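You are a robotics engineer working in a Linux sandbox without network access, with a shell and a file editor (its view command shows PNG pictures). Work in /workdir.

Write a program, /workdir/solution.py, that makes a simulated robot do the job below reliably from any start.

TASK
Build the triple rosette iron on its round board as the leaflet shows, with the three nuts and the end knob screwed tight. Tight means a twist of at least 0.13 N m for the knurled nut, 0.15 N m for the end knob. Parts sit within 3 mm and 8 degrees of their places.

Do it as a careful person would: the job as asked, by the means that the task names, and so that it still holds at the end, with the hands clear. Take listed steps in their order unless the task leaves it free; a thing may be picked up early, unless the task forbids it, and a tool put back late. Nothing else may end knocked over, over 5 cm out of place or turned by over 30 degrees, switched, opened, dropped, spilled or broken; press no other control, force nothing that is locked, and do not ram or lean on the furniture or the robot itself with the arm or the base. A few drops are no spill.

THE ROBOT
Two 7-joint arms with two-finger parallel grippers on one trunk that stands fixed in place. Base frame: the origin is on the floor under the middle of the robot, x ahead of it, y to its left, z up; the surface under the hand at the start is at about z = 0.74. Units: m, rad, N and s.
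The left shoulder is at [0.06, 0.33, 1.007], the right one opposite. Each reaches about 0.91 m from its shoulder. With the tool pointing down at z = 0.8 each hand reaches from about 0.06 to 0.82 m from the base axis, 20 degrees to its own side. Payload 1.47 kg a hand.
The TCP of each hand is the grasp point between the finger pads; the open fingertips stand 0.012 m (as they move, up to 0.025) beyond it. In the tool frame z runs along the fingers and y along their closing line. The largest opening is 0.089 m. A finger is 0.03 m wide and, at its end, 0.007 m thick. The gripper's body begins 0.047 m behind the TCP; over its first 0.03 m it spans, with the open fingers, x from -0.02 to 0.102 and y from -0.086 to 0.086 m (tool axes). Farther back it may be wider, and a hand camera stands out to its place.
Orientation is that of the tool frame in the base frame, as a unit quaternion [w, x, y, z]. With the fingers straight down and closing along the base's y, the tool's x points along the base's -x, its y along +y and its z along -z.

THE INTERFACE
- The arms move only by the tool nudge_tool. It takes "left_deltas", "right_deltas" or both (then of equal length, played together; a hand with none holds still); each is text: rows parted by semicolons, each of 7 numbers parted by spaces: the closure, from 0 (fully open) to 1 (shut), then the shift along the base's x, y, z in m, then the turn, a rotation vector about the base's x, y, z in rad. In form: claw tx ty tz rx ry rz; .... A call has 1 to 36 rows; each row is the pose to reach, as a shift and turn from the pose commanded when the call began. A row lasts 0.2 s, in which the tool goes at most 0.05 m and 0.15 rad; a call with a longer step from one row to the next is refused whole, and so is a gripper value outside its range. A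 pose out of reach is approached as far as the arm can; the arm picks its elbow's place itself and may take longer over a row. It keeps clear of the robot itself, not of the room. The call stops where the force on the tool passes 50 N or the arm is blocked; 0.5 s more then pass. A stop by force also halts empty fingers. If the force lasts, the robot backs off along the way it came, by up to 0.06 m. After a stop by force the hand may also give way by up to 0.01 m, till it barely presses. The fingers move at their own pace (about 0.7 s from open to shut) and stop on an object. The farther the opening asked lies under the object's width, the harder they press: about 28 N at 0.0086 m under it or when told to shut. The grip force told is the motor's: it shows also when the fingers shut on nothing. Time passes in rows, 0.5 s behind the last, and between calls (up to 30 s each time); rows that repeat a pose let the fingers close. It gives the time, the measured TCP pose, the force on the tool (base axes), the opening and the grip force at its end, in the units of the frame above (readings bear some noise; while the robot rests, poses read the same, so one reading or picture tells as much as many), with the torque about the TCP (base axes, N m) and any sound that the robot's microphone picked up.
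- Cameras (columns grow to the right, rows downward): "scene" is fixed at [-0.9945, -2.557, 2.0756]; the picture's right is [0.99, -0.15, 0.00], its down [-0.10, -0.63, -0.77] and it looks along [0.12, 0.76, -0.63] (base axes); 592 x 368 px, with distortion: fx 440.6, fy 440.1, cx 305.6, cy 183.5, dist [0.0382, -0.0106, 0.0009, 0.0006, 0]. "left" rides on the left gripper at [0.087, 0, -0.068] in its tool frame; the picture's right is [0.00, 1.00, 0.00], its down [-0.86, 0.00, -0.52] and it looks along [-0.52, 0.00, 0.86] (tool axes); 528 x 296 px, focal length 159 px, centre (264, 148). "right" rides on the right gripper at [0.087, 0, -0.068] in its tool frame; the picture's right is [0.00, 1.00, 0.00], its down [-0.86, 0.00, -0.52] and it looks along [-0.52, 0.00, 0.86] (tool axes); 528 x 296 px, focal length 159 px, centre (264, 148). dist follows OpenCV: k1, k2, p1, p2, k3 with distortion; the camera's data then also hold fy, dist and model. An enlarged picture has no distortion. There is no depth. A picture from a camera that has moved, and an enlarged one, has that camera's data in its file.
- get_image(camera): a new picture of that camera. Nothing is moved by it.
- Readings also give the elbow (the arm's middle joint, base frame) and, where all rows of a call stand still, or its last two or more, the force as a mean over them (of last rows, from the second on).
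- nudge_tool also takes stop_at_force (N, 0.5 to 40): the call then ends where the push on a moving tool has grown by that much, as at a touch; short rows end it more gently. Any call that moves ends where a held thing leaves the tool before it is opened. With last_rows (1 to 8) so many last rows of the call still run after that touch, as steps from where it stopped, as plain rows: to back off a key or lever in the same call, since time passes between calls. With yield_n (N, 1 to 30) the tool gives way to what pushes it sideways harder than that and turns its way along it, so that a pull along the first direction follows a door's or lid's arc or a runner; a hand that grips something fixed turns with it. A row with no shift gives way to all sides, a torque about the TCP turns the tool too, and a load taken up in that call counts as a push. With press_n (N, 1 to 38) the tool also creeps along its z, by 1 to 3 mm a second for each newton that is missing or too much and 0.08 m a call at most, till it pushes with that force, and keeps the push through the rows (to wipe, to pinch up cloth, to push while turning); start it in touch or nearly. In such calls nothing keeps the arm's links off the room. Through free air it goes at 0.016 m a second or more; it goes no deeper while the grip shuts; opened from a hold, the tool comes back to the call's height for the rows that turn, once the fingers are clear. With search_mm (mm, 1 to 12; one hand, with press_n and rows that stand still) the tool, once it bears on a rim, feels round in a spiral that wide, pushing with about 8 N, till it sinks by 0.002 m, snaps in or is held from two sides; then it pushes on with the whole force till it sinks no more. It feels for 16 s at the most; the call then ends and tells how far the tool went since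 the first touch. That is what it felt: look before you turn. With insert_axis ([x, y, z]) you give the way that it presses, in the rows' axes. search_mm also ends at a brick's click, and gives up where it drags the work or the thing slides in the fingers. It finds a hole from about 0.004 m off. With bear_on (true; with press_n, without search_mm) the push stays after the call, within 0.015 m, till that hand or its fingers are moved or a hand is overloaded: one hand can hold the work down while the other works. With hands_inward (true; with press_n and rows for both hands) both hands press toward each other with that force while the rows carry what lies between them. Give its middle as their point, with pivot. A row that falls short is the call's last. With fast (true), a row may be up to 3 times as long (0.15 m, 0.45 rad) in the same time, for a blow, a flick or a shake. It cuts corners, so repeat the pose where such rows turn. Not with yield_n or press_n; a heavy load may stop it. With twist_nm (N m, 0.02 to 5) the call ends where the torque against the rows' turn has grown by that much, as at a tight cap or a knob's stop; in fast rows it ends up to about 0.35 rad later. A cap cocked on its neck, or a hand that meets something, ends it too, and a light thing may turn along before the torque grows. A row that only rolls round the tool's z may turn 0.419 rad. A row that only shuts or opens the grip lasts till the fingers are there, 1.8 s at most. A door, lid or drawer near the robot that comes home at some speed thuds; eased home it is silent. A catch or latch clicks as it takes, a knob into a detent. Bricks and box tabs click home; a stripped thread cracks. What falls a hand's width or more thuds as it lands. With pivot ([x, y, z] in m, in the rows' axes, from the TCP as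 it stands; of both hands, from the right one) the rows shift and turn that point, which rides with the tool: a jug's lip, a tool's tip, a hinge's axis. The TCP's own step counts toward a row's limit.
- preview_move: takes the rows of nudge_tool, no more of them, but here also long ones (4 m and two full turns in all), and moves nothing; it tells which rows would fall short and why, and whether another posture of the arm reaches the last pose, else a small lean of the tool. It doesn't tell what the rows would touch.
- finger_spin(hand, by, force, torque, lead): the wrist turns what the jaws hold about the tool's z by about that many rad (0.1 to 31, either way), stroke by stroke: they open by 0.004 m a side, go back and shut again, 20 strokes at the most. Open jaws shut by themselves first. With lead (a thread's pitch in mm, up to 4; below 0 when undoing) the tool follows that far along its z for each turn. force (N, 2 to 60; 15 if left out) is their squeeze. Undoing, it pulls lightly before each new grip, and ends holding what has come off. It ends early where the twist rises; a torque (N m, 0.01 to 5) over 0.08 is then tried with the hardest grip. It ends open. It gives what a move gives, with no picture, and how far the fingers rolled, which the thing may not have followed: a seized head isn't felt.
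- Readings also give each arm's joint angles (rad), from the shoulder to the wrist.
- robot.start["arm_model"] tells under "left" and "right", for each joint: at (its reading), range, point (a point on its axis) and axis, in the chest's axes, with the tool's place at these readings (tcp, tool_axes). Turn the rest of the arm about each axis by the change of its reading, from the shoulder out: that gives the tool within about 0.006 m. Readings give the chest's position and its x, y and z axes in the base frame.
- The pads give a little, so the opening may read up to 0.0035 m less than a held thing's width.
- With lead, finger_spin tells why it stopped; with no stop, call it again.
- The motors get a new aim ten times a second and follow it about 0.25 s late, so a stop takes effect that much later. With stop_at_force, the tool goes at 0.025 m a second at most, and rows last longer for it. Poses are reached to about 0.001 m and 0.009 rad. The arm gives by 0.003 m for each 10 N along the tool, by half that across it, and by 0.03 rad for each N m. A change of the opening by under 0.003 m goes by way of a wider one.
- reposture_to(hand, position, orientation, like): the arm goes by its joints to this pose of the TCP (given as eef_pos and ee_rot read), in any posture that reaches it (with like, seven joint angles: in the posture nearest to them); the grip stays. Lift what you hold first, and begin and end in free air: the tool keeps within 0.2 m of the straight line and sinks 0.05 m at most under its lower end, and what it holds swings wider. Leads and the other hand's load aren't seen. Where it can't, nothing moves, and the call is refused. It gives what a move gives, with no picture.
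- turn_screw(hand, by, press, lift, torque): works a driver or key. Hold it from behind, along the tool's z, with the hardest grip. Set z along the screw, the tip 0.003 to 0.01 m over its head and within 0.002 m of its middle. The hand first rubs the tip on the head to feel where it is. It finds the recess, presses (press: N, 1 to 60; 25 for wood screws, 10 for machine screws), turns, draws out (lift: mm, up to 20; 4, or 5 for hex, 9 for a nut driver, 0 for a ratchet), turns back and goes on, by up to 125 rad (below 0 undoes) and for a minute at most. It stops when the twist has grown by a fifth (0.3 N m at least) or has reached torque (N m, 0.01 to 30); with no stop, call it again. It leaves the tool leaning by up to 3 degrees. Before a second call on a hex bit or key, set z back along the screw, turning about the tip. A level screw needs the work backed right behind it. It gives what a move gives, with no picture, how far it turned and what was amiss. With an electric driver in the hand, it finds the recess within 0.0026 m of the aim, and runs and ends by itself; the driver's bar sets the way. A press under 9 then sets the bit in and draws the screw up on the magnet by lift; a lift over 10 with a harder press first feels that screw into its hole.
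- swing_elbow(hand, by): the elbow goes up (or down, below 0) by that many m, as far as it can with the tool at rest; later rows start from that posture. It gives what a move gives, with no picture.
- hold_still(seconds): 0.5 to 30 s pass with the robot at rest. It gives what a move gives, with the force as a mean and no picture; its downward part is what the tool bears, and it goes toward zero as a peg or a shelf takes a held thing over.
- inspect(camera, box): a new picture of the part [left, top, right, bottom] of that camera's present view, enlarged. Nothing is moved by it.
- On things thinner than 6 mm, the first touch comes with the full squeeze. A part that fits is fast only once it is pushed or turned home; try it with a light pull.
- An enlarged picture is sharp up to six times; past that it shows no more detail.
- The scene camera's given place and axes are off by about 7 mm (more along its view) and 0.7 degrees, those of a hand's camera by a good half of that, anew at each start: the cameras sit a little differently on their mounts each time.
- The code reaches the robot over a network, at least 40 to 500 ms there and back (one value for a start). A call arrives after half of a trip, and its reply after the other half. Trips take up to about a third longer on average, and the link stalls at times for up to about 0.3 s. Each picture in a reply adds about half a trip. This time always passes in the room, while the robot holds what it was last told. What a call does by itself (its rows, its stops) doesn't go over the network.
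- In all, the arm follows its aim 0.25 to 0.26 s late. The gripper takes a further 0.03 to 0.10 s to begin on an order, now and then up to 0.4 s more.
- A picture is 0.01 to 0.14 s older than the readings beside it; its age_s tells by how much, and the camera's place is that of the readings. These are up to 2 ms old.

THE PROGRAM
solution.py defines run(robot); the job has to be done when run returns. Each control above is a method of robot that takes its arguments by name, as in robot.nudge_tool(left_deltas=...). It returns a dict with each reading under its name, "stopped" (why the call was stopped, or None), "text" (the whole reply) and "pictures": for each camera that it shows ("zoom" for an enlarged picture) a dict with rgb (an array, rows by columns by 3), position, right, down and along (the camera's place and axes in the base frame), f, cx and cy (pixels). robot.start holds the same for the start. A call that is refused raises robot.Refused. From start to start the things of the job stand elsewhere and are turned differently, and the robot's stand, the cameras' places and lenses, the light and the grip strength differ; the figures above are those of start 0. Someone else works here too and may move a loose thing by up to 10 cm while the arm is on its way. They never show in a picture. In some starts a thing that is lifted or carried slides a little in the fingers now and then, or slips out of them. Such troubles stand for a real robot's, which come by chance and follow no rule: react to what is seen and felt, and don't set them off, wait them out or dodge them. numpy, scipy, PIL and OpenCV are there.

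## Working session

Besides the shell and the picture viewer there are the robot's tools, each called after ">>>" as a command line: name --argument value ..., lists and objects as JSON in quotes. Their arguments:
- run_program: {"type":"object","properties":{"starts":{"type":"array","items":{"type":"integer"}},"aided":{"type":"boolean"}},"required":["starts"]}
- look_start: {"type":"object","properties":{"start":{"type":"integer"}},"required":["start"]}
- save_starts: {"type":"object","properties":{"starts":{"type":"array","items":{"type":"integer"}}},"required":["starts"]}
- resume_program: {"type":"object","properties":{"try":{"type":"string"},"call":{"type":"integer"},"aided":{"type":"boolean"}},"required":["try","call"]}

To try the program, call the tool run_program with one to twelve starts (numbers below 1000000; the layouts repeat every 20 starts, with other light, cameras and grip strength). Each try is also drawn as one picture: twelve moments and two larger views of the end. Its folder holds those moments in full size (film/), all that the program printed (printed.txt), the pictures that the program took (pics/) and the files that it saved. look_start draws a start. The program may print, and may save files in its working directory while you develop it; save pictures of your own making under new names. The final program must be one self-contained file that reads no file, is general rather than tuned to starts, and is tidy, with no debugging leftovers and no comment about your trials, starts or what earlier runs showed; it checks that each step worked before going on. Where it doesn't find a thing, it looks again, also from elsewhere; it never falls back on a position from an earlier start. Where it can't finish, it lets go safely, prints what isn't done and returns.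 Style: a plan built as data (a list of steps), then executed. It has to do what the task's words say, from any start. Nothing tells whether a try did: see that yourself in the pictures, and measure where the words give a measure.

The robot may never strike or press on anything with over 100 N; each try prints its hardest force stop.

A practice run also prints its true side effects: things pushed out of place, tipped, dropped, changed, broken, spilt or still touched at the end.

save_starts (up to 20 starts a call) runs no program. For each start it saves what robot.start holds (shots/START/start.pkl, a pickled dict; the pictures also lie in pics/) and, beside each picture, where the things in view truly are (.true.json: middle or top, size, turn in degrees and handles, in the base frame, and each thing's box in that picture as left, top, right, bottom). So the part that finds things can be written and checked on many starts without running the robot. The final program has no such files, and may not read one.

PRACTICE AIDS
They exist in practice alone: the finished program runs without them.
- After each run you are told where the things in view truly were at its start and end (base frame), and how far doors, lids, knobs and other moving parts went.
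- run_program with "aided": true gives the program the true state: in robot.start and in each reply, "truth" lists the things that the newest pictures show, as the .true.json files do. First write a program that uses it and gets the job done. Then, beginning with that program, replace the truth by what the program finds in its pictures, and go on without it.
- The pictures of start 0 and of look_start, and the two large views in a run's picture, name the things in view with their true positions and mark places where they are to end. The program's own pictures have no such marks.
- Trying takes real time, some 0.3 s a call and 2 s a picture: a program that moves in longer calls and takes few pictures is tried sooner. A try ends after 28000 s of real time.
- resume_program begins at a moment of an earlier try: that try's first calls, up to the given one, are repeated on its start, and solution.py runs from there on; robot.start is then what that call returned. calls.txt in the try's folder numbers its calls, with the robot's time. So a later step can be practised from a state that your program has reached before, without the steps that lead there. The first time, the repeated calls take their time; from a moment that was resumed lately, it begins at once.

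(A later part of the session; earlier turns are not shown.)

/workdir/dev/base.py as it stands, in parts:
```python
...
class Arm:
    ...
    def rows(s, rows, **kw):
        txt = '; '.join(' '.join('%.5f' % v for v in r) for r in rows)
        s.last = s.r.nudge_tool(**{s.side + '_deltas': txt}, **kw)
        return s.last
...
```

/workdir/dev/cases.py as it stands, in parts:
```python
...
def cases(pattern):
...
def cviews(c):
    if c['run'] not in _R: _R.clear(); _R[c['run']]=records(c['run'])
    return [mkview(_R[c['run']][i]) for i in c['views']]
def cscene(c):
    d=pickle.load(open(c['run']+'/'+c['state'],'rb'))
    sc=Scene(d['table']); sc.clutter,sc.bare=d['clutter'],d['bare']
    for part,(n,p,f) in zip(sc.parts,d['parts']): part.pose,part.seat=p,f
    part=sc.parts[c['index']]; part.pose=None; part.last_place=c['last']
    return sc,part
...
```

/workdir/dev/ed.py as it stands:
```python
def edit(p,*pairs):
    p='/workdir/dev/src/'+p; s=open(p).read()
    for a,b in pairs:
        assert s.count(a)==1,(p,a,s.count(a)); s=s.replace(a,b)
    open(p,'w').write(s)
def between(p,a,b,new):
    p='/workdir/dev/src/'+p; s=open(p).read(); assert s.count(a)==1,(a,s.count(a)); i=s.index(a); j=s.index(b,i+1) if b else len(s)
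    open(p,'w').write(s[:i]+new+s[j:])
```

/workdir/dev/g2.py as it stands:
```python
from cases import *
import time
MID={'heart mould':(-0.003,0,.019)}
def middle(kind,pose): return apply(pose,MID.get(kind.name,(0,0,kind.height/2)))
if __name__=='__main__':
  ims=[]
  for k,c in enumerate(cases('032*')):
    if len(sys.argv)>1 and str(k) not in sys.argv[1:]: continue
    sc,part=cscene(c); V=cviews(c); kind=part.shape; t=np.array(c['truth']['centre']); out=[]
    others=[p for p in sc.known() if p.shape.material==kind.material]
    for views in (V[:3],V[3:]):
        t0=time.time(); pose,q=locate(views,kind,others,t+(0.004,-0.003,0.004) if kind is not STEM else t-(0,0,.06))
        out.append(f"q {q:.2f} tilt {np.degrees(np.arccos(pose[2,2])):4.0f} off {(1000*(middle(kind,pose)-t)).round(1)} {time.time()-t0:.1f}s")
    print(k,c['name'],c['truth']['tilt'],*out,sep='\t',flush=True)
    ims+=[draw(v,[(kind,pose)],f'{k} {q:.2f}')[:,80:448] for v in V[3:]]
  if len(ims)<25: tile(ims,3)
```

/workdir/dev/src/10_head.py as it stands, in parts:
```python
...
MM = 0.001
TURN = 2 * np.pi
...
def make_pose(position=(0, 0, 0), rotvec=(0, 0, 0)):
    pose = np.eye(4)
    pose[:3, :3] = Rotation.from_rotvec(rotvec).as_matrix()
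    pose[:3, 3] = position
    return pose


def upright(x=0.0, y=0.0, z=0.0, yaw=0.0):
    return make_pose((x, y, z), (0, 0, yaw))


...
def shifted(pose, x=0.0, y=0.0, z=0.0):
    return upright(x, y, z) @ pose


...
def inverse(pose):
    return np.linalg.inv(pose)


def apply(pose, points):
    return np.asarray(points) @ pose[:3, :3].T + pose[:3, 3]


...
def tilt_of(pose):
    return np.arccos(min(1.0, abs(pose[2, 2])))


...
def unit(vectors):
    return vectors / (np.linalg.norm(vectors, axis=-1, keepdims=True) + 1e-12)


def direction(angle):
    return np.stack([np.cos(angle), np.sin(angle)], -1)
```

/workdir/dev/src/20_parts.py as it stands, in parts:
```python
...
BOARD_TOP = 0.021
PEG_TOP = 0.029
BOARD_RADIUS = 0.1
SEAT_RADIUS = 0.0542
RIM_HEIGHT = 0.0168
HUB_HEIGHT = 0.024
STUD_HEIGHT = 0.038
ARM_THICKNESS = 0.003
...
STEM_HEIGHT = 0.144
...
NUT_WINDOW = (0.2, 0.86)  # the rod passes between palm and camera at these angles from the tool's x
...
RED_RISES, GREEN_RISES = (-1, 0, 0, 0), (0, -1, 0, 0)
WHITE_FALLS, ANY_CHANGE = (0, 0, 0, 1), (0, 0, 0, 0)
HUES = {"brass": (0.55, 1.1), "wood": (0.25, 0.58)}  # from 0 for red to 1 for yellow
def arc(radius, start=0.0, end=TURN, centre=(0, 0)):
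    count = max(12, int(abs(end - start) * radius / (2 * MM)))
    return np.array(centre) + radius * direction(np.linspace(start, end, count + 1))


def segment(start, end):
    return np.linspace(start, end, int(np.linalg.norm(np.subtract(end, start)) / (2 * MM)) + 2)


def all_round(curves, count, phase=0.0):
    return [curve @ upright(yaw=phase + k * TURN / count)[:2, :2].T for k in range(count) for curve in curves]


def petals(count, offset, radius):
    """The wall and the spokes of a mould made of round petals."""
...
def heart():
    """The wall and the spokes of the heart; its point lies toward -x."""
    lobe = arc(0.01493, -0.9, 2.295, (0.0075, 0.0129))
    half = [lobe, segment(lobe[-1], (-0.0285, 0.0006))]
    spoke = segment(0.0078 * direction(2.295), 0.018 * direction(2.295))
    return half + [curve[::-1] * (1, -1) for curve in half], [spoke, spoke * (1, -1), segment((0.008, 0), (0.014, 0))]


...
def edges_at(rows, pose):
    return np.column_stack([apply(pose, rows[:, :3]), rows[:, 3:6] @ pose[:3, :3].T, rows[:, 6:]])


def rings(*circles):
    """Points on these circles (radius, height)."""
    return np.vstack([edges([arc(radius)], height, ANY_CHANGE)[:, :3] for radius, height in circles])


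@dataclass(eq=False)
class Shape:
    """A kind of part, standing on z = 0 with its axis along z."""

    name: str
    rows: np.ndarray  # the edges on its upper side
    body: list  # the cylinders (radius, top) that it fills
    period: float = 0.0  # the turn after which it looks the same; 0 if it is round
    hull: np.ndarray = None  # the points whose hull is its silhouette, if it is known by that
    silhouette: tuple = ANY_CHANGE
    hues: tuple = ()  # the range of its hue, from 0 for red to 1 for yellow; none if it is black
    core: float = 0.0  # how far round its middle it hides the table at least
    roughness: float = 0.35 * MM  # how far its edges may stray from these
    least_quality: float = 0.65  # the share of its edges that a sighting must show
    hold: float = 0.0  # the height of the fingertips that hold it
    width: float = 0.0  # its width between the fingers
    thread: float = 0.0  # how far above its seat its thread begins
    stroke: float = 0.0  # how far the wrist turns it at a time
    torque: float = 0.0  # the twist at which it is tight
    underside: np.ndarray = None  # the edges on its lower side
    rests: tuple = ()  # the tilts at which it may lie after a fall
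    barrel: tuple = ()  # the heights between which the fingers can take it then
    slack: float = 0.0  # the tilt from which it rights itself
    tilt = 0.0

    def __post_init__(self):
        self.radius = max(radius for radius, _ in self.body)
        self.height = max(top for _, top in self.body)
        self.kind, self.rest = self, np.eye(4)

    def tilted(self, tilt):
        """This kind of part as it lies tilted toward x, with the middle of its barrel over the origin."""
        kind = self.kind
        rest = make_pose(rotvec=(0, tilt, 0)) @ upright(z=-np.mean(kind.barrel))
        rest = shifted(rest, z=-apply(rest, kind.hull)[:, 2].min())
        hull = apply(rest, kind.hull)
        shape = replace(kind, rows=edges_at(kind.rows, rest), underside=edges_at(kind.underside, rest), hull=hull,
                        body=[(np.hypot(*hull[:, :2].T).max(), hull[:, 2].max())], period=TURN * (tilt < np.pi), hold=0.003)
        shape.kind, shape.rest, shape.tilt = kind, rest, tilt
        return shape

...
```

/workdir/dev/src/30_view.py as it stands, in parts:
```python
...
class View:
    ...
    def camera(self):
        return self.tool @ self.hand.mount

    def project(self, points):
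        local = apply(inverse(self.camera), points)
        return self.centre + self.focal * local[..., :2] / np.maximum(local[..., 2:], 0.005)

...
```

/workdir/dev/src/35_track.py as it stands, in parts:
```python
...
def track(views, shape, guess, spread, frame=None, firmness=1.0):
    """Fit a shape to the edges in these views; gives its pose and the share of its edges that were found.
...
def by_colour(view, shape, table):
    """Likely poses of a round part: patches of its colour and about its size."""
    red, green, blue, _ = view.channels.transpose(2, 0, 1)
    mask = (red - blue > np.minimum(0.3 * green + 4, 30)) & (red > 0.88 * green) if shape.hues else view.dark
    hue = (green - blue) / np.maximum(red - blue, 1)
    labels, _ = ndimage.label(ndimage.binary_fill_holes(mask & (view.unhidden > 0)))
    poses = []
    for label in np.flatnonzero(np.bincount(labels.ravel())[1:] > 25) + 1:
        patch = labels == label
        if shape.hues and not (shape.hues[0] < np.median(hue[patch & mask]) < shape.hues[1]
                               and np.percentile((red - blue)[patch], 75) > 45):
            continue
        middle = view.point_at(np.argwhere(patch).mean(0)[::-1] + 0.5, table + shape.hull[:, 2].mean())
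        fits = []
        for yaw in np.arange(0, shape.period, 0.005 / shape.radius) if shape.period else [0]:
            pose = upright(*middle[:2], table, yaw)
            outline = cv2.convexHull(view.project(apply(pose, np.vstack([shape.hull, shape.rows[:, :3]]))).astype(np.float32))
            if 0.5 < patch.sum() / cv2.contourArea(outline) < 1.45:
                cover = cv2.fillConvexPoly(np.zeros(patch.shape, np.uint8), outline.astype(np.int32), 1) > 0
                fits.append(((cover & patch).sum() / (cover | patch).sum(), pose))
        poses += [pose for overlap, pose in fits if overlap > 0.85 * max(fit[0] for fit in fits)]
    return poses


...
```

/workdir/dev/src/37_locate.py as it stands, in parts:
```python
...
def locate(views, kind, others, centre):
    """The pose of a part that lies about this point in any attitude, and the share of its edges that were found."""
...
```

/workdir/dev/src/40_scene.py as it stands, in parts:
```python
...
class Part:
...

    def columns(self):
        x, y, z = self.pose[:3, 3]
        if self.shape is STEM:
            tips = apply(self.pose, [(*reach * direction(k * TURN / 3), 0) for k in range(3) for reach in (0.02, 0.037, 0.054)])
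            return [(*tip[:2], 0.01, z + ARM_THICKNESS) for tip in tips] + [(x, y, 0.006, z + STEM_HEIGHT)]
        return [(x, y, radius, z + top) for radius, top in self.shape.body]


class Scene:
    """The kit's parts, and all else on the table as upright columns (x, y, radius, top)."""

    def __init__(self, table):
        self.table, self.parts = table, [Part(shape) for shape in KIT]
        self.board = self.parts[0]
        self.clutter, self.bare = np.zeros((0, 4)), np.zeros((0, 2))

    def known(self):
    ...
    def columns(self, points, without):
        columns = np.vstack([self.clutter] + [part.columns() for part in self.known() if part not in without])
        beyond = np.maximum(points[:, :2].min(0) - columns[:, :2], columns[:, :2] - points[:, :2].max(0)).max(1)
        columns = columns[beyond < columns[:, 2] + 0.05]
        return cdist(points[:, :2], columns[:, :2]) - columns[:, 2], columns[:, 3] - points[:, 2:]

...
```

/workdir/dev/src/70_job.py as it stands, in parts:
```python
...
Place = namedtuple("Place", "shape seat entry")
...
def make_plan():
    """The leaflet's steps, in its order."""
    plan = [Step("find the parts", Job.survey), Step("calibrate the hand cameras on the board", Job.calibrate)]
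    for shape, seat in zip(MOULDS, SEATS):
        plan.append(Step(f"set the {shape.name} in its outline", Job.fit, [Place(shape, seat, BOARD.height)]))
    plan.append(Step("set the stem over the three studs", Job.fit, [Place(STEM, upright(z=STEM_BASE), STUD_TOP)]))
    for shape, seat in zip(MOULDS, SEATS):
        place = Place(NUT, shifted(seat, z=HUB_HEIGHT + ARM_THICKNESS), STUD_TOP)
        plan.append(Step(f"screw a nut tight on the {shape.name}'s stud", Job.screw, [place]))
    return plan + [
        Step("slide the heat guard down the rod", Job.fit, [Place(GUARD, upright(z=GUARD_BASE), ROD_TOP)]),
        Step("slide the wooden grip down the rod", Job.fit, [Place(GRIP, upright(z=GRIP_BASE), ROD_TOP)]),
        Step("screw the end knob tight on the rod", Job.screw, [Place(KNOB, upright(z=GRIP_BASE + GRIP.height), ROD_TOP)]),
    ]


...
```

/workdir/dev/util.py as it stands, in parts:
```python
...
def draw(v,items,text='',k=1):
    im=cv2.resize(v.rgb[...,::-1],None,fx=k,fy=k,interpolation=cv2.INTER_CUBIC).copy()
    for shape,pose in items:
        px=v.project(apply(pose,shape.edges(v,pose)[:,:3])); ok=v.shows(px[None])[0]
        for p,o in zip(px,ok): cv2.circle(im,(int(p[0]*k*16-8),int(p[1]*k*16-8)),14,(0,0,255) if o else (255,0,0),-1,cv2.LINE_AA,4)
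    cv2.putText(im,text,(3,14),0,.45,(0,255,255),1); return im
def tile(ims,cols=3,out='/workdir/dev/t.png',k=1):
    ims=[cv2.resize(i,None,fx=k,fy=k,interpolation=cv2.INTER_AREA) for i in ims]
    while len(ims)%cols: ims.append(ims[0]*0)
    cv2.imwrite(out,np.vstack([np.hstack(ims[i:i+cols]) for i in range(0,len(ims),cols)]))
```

```bash
cd /workdir/dev; tail -5 src/20_parts.py | cut -c1-100; head -4 src/30_view.py; python - <<'E'
from ed import *
between('20_parts.py','@dataclass(eq=False)',None,'''@dataclass(eq=False)
class Shape:
    """A kind of part, standing on z = 0 with its axis along z."""

    name: str
    material: str
    rows: np.ndarray  # the edges on its upper side
    body: list  # the cylinders (radius, top) around its axis that it fills
    pillars: list = None  # upright columns (x, y, radius, top) that fill it more closely
    period: float = 0.0  # the turn after which it looks the same; 0 if it is round
    hull: np.ndarray = None  # the points whose hull is its silhouette, if it is known by that
    core: float = 0.0  # how far round its middle it hides the table at least
    roughness: float = 0.35 * MM  # how far its edges may stray from these
    least_quality: float = 0.65  # the share of its edges that a sighting must show
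    hold: float = 0.0  # the height of the fingertips that hold it
    width: float = 0.0  # its width between the fingers
    thread: float = 0.0  # how far above its seat its thread begins
    stroke: float = 0.0  # how far the wrist turns it at a time
    torque: float = 0.0  # the twist at which it is tight
    askew: float = 0.0  # the tilt up to which it is taken as if it stood upright
    rests: tuple = ()  # the tilts at which it may lie after a fall
    underside: np.ndarray = None  # the edges on its lower side
    crown: np.ndarray = None  # more edges on its upper side, which tell that from the lower one
    barrel: tuple = ()  # the heights between which the fingers can take it when it lies
    releases: tuple = ()  # the tilts from which it falls upright, or at least part of the way
    tilt = spin = 0.0

    def __post_init__(self):
        self.radius = max(radius for radius, _ in self.body)
        self.height = max(top for _, top in self.body)
        self.pillars = self.pillars or [(0, 0, radius, top) for radius, top in self.body]
        self.points = np.vstack([rows[:, :3] for rows in (self.rows, self.underside, self.crown, self.hull)
                                 if rows is not None])
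        self.kind, self.rest = self, np.eye(4)

    def tilted(self, tilt, spin=0.0):
        """This kind of part, spun about its axis and tilted toward x, with its barrel's middle over the origin."""
        kind = self.kind
        spun = apply(upright(yaw=spin), kind.points)
        sides = spun[[spun[:, 1].argmin(), spun[:, 1].argmax()]]
        middle = *sides.mean(0)[:2] * (kind.period > 0), np.mean(kind.barrel)
        rest = make_pose(rotvec=(0, tilt, 0)) @ upright(*np.negative(middle), spin)
        points = apply(rest, kind.points)
        rest = shifted(rest, z=-points[:, 2].min())
        shape = replace(kind, rows=edges_at(kind.rows, rest), underside=edges_at(kind.underside, rest), crown=None,
                        hull=None if kind.hull is None else apply(rest, kind.hull), pillars=None,
                        body=[(np.hypot(*points[:, :2].T).max(), np.ptp(points[:, 2]))],
                        period=TURN * (tilt < np.pi), width=np.ptp(sides[:, 1]))
        shape.kind, shape.rest, shape.tilt, shape.spin = kind, rest, tilt, spin
        shape.waist = -points[:, 2].min()
        shape.hold = max(0.003, shape.waist - 0.014)
        return shape

    def edges(self, view, pose):
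        """The edges to be expected in this view."""
        facing = unit(apply(inverse(pose @ self.rest), view.camera[:3, 3]))[2]
        face = self.underside if facing < -0.1 and self.underside is not None else self.rows
        if self.hull is None:
            return face
        pixels = view.project(apply(pose, self.hull)).astype(np.float32)
        corners = self.hull[cv2.convexHull(pixels, clockwise=True, returnPoints=False).ravel()]
        sides = [segment(start, end) for start, end in zip(corners, np.roll(corners, -1, 0))]
        outline = edges(sides, 0, GREEN_RISES if self.material == "black" else ANY_CHANGE)
        return np.vstack([face, outline]) if abs(facing) > 0.3 else outline

    def box(self, pose, margin=0.0):
        """Points that bound the part's edges, for framing a picture."""
        top = (self.rows if self.hull is None and not self.tilt else self.points)[:, 2].max()
        return apply(pose, rings((self.radius + margin, 0), (self.radius + margin, top)))


def mould(name, wall, spokes, period):
    rim = edges(wall + spokes, RIM_HEIGHT, WHITE_FALLS, 0.0008)
    stud = [(0.0064, HUB_HEIGHT), (0.003, STUD_HEIGHT)]
    cells = [(*0.75 * point, 0.25 * np.linalg.norm(point) + MM, RIM_HEIGHT) for point in rim[::4, :2]]
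    return Shape(name, "steel", rim, [(0.03, RIM_HEIGHT)] + stud, cells + [(0, 0, *size) for size in stud], period,
                 core=0.0015, hold=0.026, width=0.006, askew=0.95, rests=(np.pi,), barrel=(0, RIM_HEIGHT),
                 underside=np.vstack([edges_at(rim, upright(z=-RIM_HEIGHT)), edges([arc(0.0064)], 0, WHITE_FALLS)]),
                 crown=np.vstack([edges([arc(radius)], top, WHITE_FALLS) for radius, top in stud]),
                 releases=(0.9, np.pi / 2))


OUTLINES = [heart(), petals(6, 0.018, 0.01), petals(4, 0.01555, 0.0124)]
HEART = mould("heart mould", *OUTLINES[0], TURN)
FLOWER = mould("flower mould", *OUTLINES[1], TURN / 6)
CLOVER = mould("clover mould", *OUTLINES[2], TURN / 4)
MOULDS = [HEART, FLOWER, CLOVER]

SEATS = [upright(yaw=k * TURN / 3) @ upright(SEAT_RADIUS, 0, BOARD_TOP) for k in range(3)]
MARKS = [edges_at(edges(wall, 0, RED_RISES), seat) for (wall, _), seat in zip(OUTLINES, SEATS)]
PEGS = [[(0.0218, 0), (0.0138, 0.031), (0.0138, -0.031), (-0.0176, 0.017), (-0.0176, -0.017)],
        0.0273 * direction(np.radians([60, 180, 300])), 0.0239 * direction(np.radians([75, 165, 255, 345]))]
BOARD = Shape("board", "beech", np.vstack(MARKS), [(BOARD_RADIUS, PEG_TOP)],
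              [(*apply(seat, (*peg, 0))[:2], 0.004, PEG_TOP) for pegs, seat in zip(PEGS, SEATS) for peg in pegs]
              + [(0, 0, BOARD_RADIUS, BOARD_TOP)], TURN, core=0.085, least_quality=0.45)

ARM_SIDES = [segment((0.014, -0.008), (0.058, -0.008)), segment((0.062, -0.004), (0.062, 0.004)),
             segment((0.058, 0.008), (0.014, 0.008))]
STEM = Shape("stem", "steel", edges(all_round(ARM_SIDES, 3), ARM_THICKNESS, WHITE_FALLS),
             [(0.063, 0.01), (0.008, STEM_HEIGHT)],
             [(*reach * direction(k * TURN / 3), 0.01, ARM_THICKNESS) for k in range(3) for reach in (0.02, 0.037, 0.054)]
             + [(0, 0, 0.006, top) for top in np.linspace(0.024, STEM_HEIGHT, 5)],
             TURN / 3, core=0.006, least_quality=0.7, hold=0.11, width=0.008, askew=0.7)
NUT = Shape("nut", "brass", edges([arc(0.01115), arc(0.0042)], 0.0147, ANY_CHANGE), [(0.0115, 0.015)],
            hull=rings((0.0066, 0), (0.01125, 0.0052), (0.01125, 0.0145)), roughness=0.5 * MM,
            hold=0.006, width=0.0225, thread=0.0068, stroke=NUT_WINDOW[1] - NUT_WINDOW[0], torque=0.13,
            askew=0.45, rests=(0.85, np.pi / 2, np.pi), underside=edges([arc(0.0066)] * 3 + [arc(0.004)], 0, ANY_CHANGE),
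            barrel=(0.0052, 0.0145), releases=(0.27, 1.12, 1.84))
GUARD = Shape("heat guard", "brass", edges([arc(0.0098), arc(0.0058)], 0.014, ANY_CHANGE),
              [(0.024, 0.003), (0.01, 0.014)], hull=rings((0.0238, 0.0005), (0.0238, 0.0022)), hold=0.005, width=0.02,
              askew=0.9, rests=(np.pi,), underside=edges([arc(0.0048)] * 2, 0, ANY_CHANGE),
              barrel=(0, 0.0025), releases=(1.0, 2.4))
GRIP = Shape("wooden grip", "wood", edges([arc(0.0115), arc(0.0058)], 0.08, ANY_CHANGE), [(0.014, 0.08)],
             hull=rings((0.0115, 0), (0.0126, 0.0015), (0.014, 0.04), (0.0126, 0.0785), (0.0115, 0.08)),
             least_quality=0.6, hold=0.042, width=0.0275,
             askew=0.6, rests=(np.pi / 2,), underside=edges([arc(0.0115), arc(0.0058)], 0, ANY_CHANGE),
             barrel=(0.039, 0.041), releases=(0.04,))
KNOB = Shape("end knob", "black", edges([arc(0.0095)], 0.021, ANY_CHANGE)[:1], [(0.014, 0.021)],
             hull=rings((0.0137, 0), (0.0137, 0.0158), (0.0095, 0.0208)), roughness=0.7 * MM,
             least_quality=0.72, hold=0.004, width=0.0275, thread=0.007, stroke=1.6, torque=0.15,
             askew=0.45, rests=(np.pi / 2, np.pi), underside=edges([arc(0.005)] * 2, 0, ANY_CHANGE),
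             barrel=(0, 0.0158), releases=(0.27, 1.84))
''')
edit('35_track.py',
('''    mask = (red - blue > np.minimum(0.3 * green + 4, 30)) & (red > 0.88 * green) if shape.hues else view.dark
''','''    hues = HUES.get(shape.material)
    mask = (red - blue > np.minimum(0.3 * green + 4, 30)) & (red > 0.88 * green) if hues else view.dark
'''),
('''        if shape.hues and not (shape.hues[0] < np.median(hue[patch & mask]) < shape.hues[1]
                               and np.percentile((red - blue)[patch], 75) > 45):''',
'''        if hues and not (hues[0] < np.median(hue[patch & mask]) < hues[1]
                         and np.percentile((red - blue)[patch], 75) > 45):'''))
edit('70_job.py',('Place(shape, seat, BOARD.height)','Place(shape, seat, PEG_TOP)'))
between('40_scene.py','    def columns(self):','class Scene:','''    def columns(self):
        pillars = np.array(self.shape.pillars)
        tops = apply(self.pose, pillars[:, [0, 1, 3]])
        return np.column_stack([tops[:, :2], pillars[:, 2], tops[:, 2] + pillars[:, 2] * np.sin(tilt_of(self.pose))])


''')
E
python g2.py
```

```text
KNOB = Shape("end knob", edges([arc(0.0095)], 0.021, ANY_CHANGE)[:1], [(0.014, 0.021)],
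             hull=rings((0.0137, 0), (0.0137, 0.0158), (0.0095, 0.0208)), silhouette=GREEN_RISES, ro
             least_quality=0.72, hold=0.004, width=0.0275, thread=0.007, stroke=1.6, torque=0.15,
             underside=edges([arc(0.005)] * 2, 0, ANY_CHANGE),
             rests=(np.pi / 2, np.pi), barrel=(0, 0.0158), slack=0.27)

# ------------------------------------------------------------------ the gripper

FULL_OPENING = 0.0889
0	flower mould	32	q 0.91 tilt   31 off [ 0.6 -0.2 -0.2] 8.9s	q 0.82 tilt   32 off [ 0.3 -0.3 -0.2] 11.3s
1	clover mould	8	q 0.95 tilt    7 off [ 0.1  0.3 -0.2] 6.2s	q 0.88 tilt    8 off [0.7 0.5 0.2] 9.1s
2	flower mould	19	q 0.96 tilt   19 off [-0.3  0.   1.1] 8.4s	q 0.86 tilt   19 off [-0.1  0.  -0.2] 10.2s
3	clover mould	12	q 0.96 tilt   13 off [-0.4  0.3  2.2] 6.6s	q 0.84 tilt   12 off [-0.2  0.2  0.3] 8.9s
4	clover mould	46	q 0.71 tilt   43 off [-0.3 -0.6  0.7] 6.6s	q 0.58 tilt   46 off [-0.7  0.5 -1.4] 8.8s
5	heart mould	0	q 0.88 tilt    2 off [-0.  -0.3  0.6] 9.4s	q 0.77 tilt    1 off [-0.1  0.  -0.4] 10.8s
6	flower mould	30	q 0.89 tilt   29 off [-0.4 -0.6 -1.2] 8.1s	q 0.83 tilt  150 off [ -2.7 -10.5 -18.4] 10.9s
7	clover mould	0	q 0.95 tilt    1 off [-0.3  0.3 -0.8] 7.5s	q 0.85 tilt    0 off [-0.1  0.3  0.1] 7.5s
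8	nut	0	q 0.88 tilt    5 off [-0.8 -0.7 -2. ] 7.7s	q 0.84 tilt    3 off [-0.6 -0.1 -1.2] 8.5s
9	nut	0	q 0.88 tilt    9 off [-1.2  0.7 -0.8] 7.2s	q 0.88 tilt    1 off [-0.5 -0.4 -0.4] 8.6s
10	nut	180	q 0.95 tilt    1 off [ 1.2  2.1 -8.8] 2.6s	q 0.93 tilt  179 off [ 0.3 -0.2 -0.4] 8.7s
11	heat guard	22	q 0.95 tilt   20 off [ 0.3 -0.  -1.9] 11.7s	q 0.91 tilt   21 off [ 0.3  0.  -0.2] 11.4s
12	wooden grip	109	q 0.89 tilt   71 off [-0.7  0.1 -1. ] 4.9s	q 0.77 tilt   72 off [-0.7  0.2 -1.3] 4.2s
13	end knob	90	q 0.74 tilt   67 off [ 3.1  2.7 -1.7] 6.8s	q 0.78 tilt   73 off [ 3.1  2.5 -0.3] 6.5s
14	clover mould	0	q 0.96 tilt    2 off [-0.2 -0.1  1.2] 7.0s	q 0.86 tilt    1 off [-0.1  0.4 -0.3] 6.8s
15	flower mould	37	q 0.82 tilt   34 off [-0.4  0.1 -1.2] 6.2s	q 0.75 tilt  143 off [  6.9 -10.3 -16.6] 8.4s
16	clover mould	33	q 0.90 tilt   31 off [-0.5 -0.7 -1.6] 6.6s	q 0.81 tilt   32 off [-0.5 -0.3 -0.4] 8.9s
17	heart mould	29	q 0.85 tilt   28 off [-0.8 -0.2  0.3] 11.0s	q 0.72 tilt  151 off [ -1.2  -9.8 -17.4] 13.3s
18	flower mould	10	q 0.96 tilt   10 off [-0.3 -0.1  0. ] 8.2s	q 0.86 tilt   10 off [-0.1 -0.2  0.5] 10.9s
19	clover mould	0	q 0.97 tilt    1 off [-0.1 -0.3  0.8] 6.7s	q 0.84 tilt  180 off [ -0.6  -0.3 -20.9] 8.3s
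20	heart mould	32	q 0.84 tilt   31 off [-0.3 -0.   0.9] 9.6s	q 0.72 tilt  148 off [  2.6 -10.5 -17.3] 12.3s
21	flower mould	21	q 0.96 tilt   20 off [-0.  -0.1  1. ] 9.0s	q 0.84 tilt   21 off [-0.   0.1  0.3] 10.9s
22	clover mould	0	q 0.96 tilt    1 off [0.4 0.4 1. ] 6.2s	q 0.85 tilt    1 off [0.6 0.4 0.2] 7.0s
23	heart mould	6	q 0.88 tilt    4 off [0.1 0.4 1.5] 9.1s	q 0.78 tilt    7 off [-0.   0.3  0.1] 12.1s
24	flower mould	139	q 0.81 tilt  139 off [ 0.   0.2 -0.2] 7.6s	q 0.64 tilt  140 off [ 0.6 -0.4 -0.6] 11.3s
25	clover mould	0	q 0.93 tilt    3 off [-0.3 -0.1  0.7] 7.9s	q 0.87 tilt    1 off [-0.4 -0.5 -0.3] 9.2s
26	heart mould	0	q 0.87 tilt    2 off [ 0.3 -0.4 -0.6] 10.5s	q 0.79 tilt    1 off [ 0.3 -0.2  0.2] 11.5s
27	flower mould	9	q 0.96 tilt   10 off [ 0.3 -0.1  0.5] 9.1s	q 0.89 tilt    9 off [ 0.5 -0.3  1. ] 11.7s
28	clover mould	20	q 0.96 tilt   19 off [-0.3  0.1 -1. ] 7.2s	q 0.84 tilt   20 off [-0.2  0.1 -0.1] 9.1s
29	heart mould	0	q 0.85 tilt    1 off [-0.1  0.   2.1] 10.0s	q 0.73 tilt  179 off [ -0.4  -0.1 -20.8] 11.5s
30	flower mould	27	q 0.96 tilt   26 off [-0.1  0.3  0.3] 8.2s	q 0.87 tilt   26 off [ 0.1  0.  -0.2] 11.7s
31	clover mould	0	q 0.94 tilt    1 off [0.6 1.  2.4] 4.5s	q 0.86 tilt    0 off [0.3 0.1 0.4] 7.8s
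```

```bash
cd /workdir/dev; cat > g3.py <<'E'
from cases import *
C=cases('032*'); ims=[]
for k in (6,15,19,24):
    c=C[k]; sc,part=cscene(c); V=cviews(c); kind=part.shape; t=np.array(c['truth']['centre'])
    pose,q=locate(V[:3],kind,[],t)
    shape=replace(kind,rows=np.vstack([kind.rows,kind.crown]))
    pose,q=track(V[3:],shape,pose,[.001]*3+[.03]*3)
    for v in V[3:]:
        p=v.project(apply(pose,(0,0,.015))); x,y=(3*p).astype(int)
        im=draw(v,[(shape,pose)],'',3); im=cv2.copyMakeBorder(im,300,300,300,300,0)[y+100:y+500,x+50:x+550]; ims.append(im)
tile(ims,3,k=.8)
E
python g3.py
```

```text
(no output)
```

View /workdir/dev/t.png

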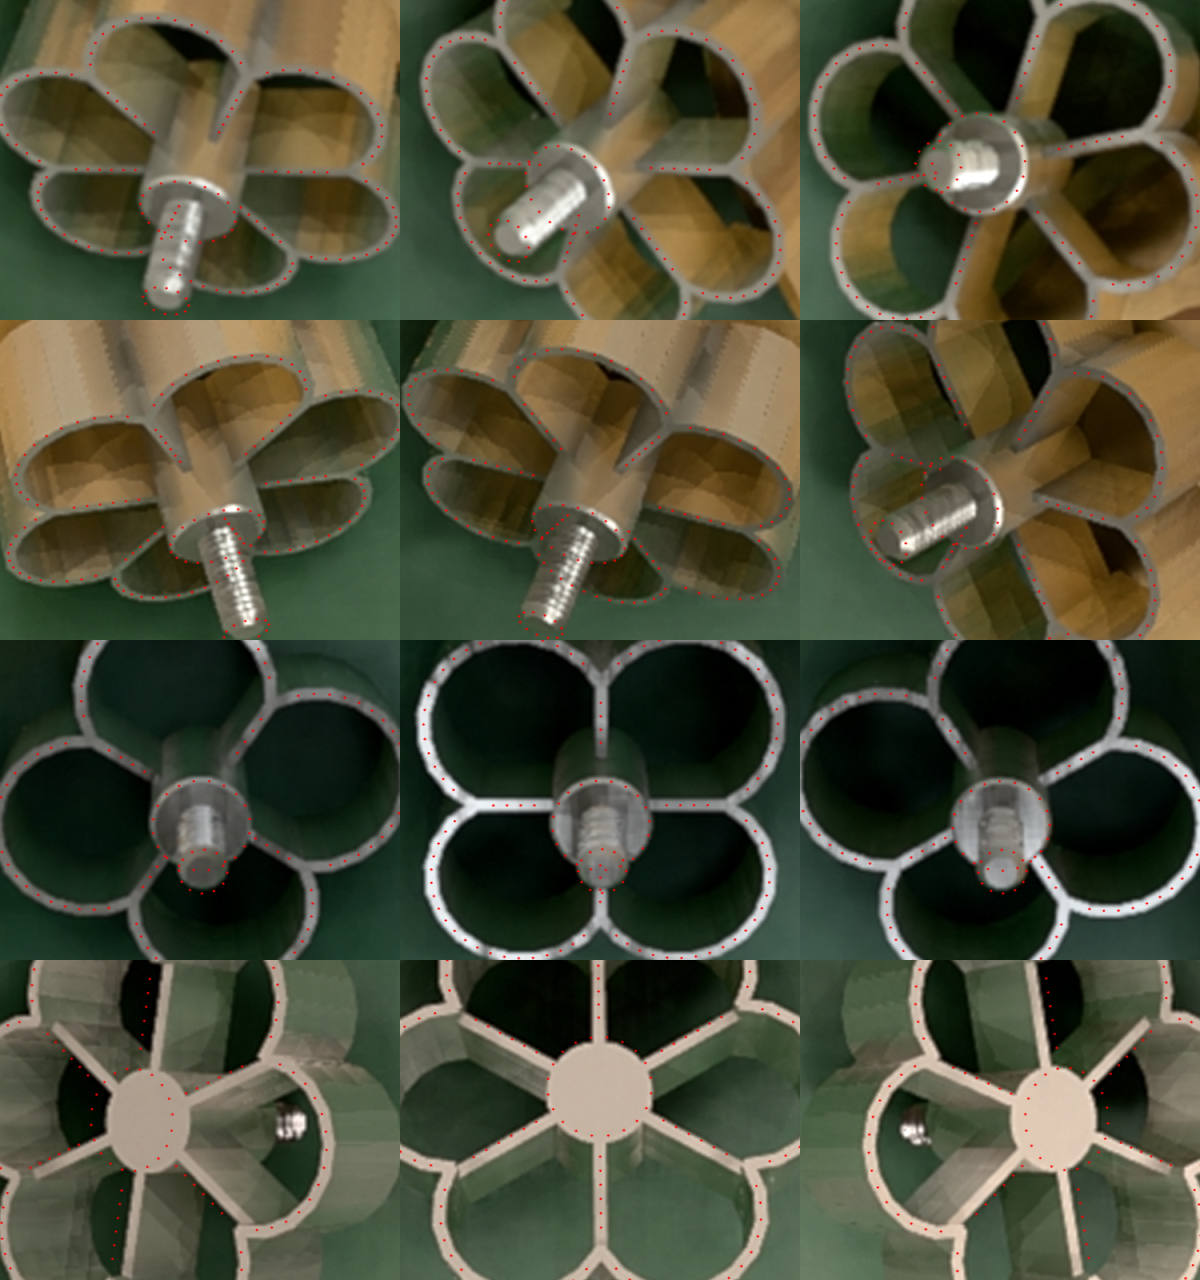

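```bash
cd /workdir/dev; python - <<'E'
from ed import *
between('20_parts.py','def mould(name','OUTLINES =','''def mould(name, wall, spokes, period):
    rim, hub = edges(wall + spokes, RIM_HEIGHT, WHITE_FALLS, 0.0008), [arc(0.0064)]
    stud = [(0.0064, HUB_HEIGHT), (0.003, STUD_HEIGHT)]
    cells = [(*0.75 * point, 0.25 * np.linalg.norm(point) + MM, RIM_HEIGHT) for point in rim[::4, :2]]
    underside = [edges(wall, 0, WHITE_FALLS, 0.0008), edges(spokes, 0.002, WHITE_FALLS, 0.0008), edges(hub, 0.002, WHITE_FALLS)]
    return Shape(name, "steel", rim, [(0.03, RIM_HEIGHT)] + stud, cells + [(0, 0, *size) for size in stud], period,
                 core=0.0015, hold=0.026, width=0.006, askew=0.95, rests=(np.pi,), underside=np.vstack(underside),
                 crown=edges(hub, HUB_HEIGHT, WHITE_FALLS), barrel=(0, RIM_HEIGHT), releases=(0.9, np.pi / 2))


''')
edit('20_parts.py',('''        self.points = np.vstack([rows[:, :3] for rows in (self.rows, self.underside, self.crown, self.hull)
                                 if rows is not None])
''','''        self.points = np.vstack([rows[:, :3] for rows in (self.rows, self.underside, self.hull) if rows is not None])
'''),
('''        spun = apply(upright(yaw=spin), kind.points)
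''','''        spun = apply(upright(yaw=spin), kind.points)
'''),
('''        points = apply(rest, kind.points)
''','''        points = apply(rest, np.vstack([kind.points, rings(kind.body[-1]) * (0.7, 0.7, 1)]))
'''))
E
python g2.py 4 6 15 17 19 20 24 29
```

```text
4	clover mould	46	q 0.73 tilt   43 off [-0.3 -0.6  0.9] 6.2s	q 0.61 tilt   46 off [-0.7  0.5 -1.3] 8.9s
6	flower mould	30	q 0.93 tilt   29 off [-0.4 -0.6 -1.1] 6.9s	q 0.89 tilt   30 off [ 0.  -0.3 -0. ] 8.9s
15	flower mould	37	q 0.85 tilt   34 off [-0.4  0.1 -1. ] 6.3s	q 0.79 tilt   37 off [-0.1  0.3  0.4] 9.4s
17	heart mould	29	q 0.86 tilt   29 off [-0.7 -0.1  1.2] 8.1s	q 0.78 tilt   29 off [-0.5  0.5  1.1] 12.1s
19	clover mould	0	q 1.00 tilt    1 off [-0.1 -0.3  0.8] 6.6s	q 0.90 tilt    0 off [-0.6 -0.3  0.3] 7.9s
20	heart mould	32	q 0.87 tilt   31 off [-0.3 -0.   0.9] 10.7s	q 0.76 tilt   32 off [0.1 0.4 0.7] 17.6s
24	flower mould	139	q 0.85 tilt  139 off [ 0.1  0.2 -0.1] 10.8s	q 0.80 tilt  140 off [ 0.5 -0.4 -0.7] 10.8s
29	heart mould	0	q 0.88 tilt    0 off [-0.  -0.1  2.4] 11.3s	q 0.78 tilt    1 off [-0.2 -0.3  0.3] 16.0s
```

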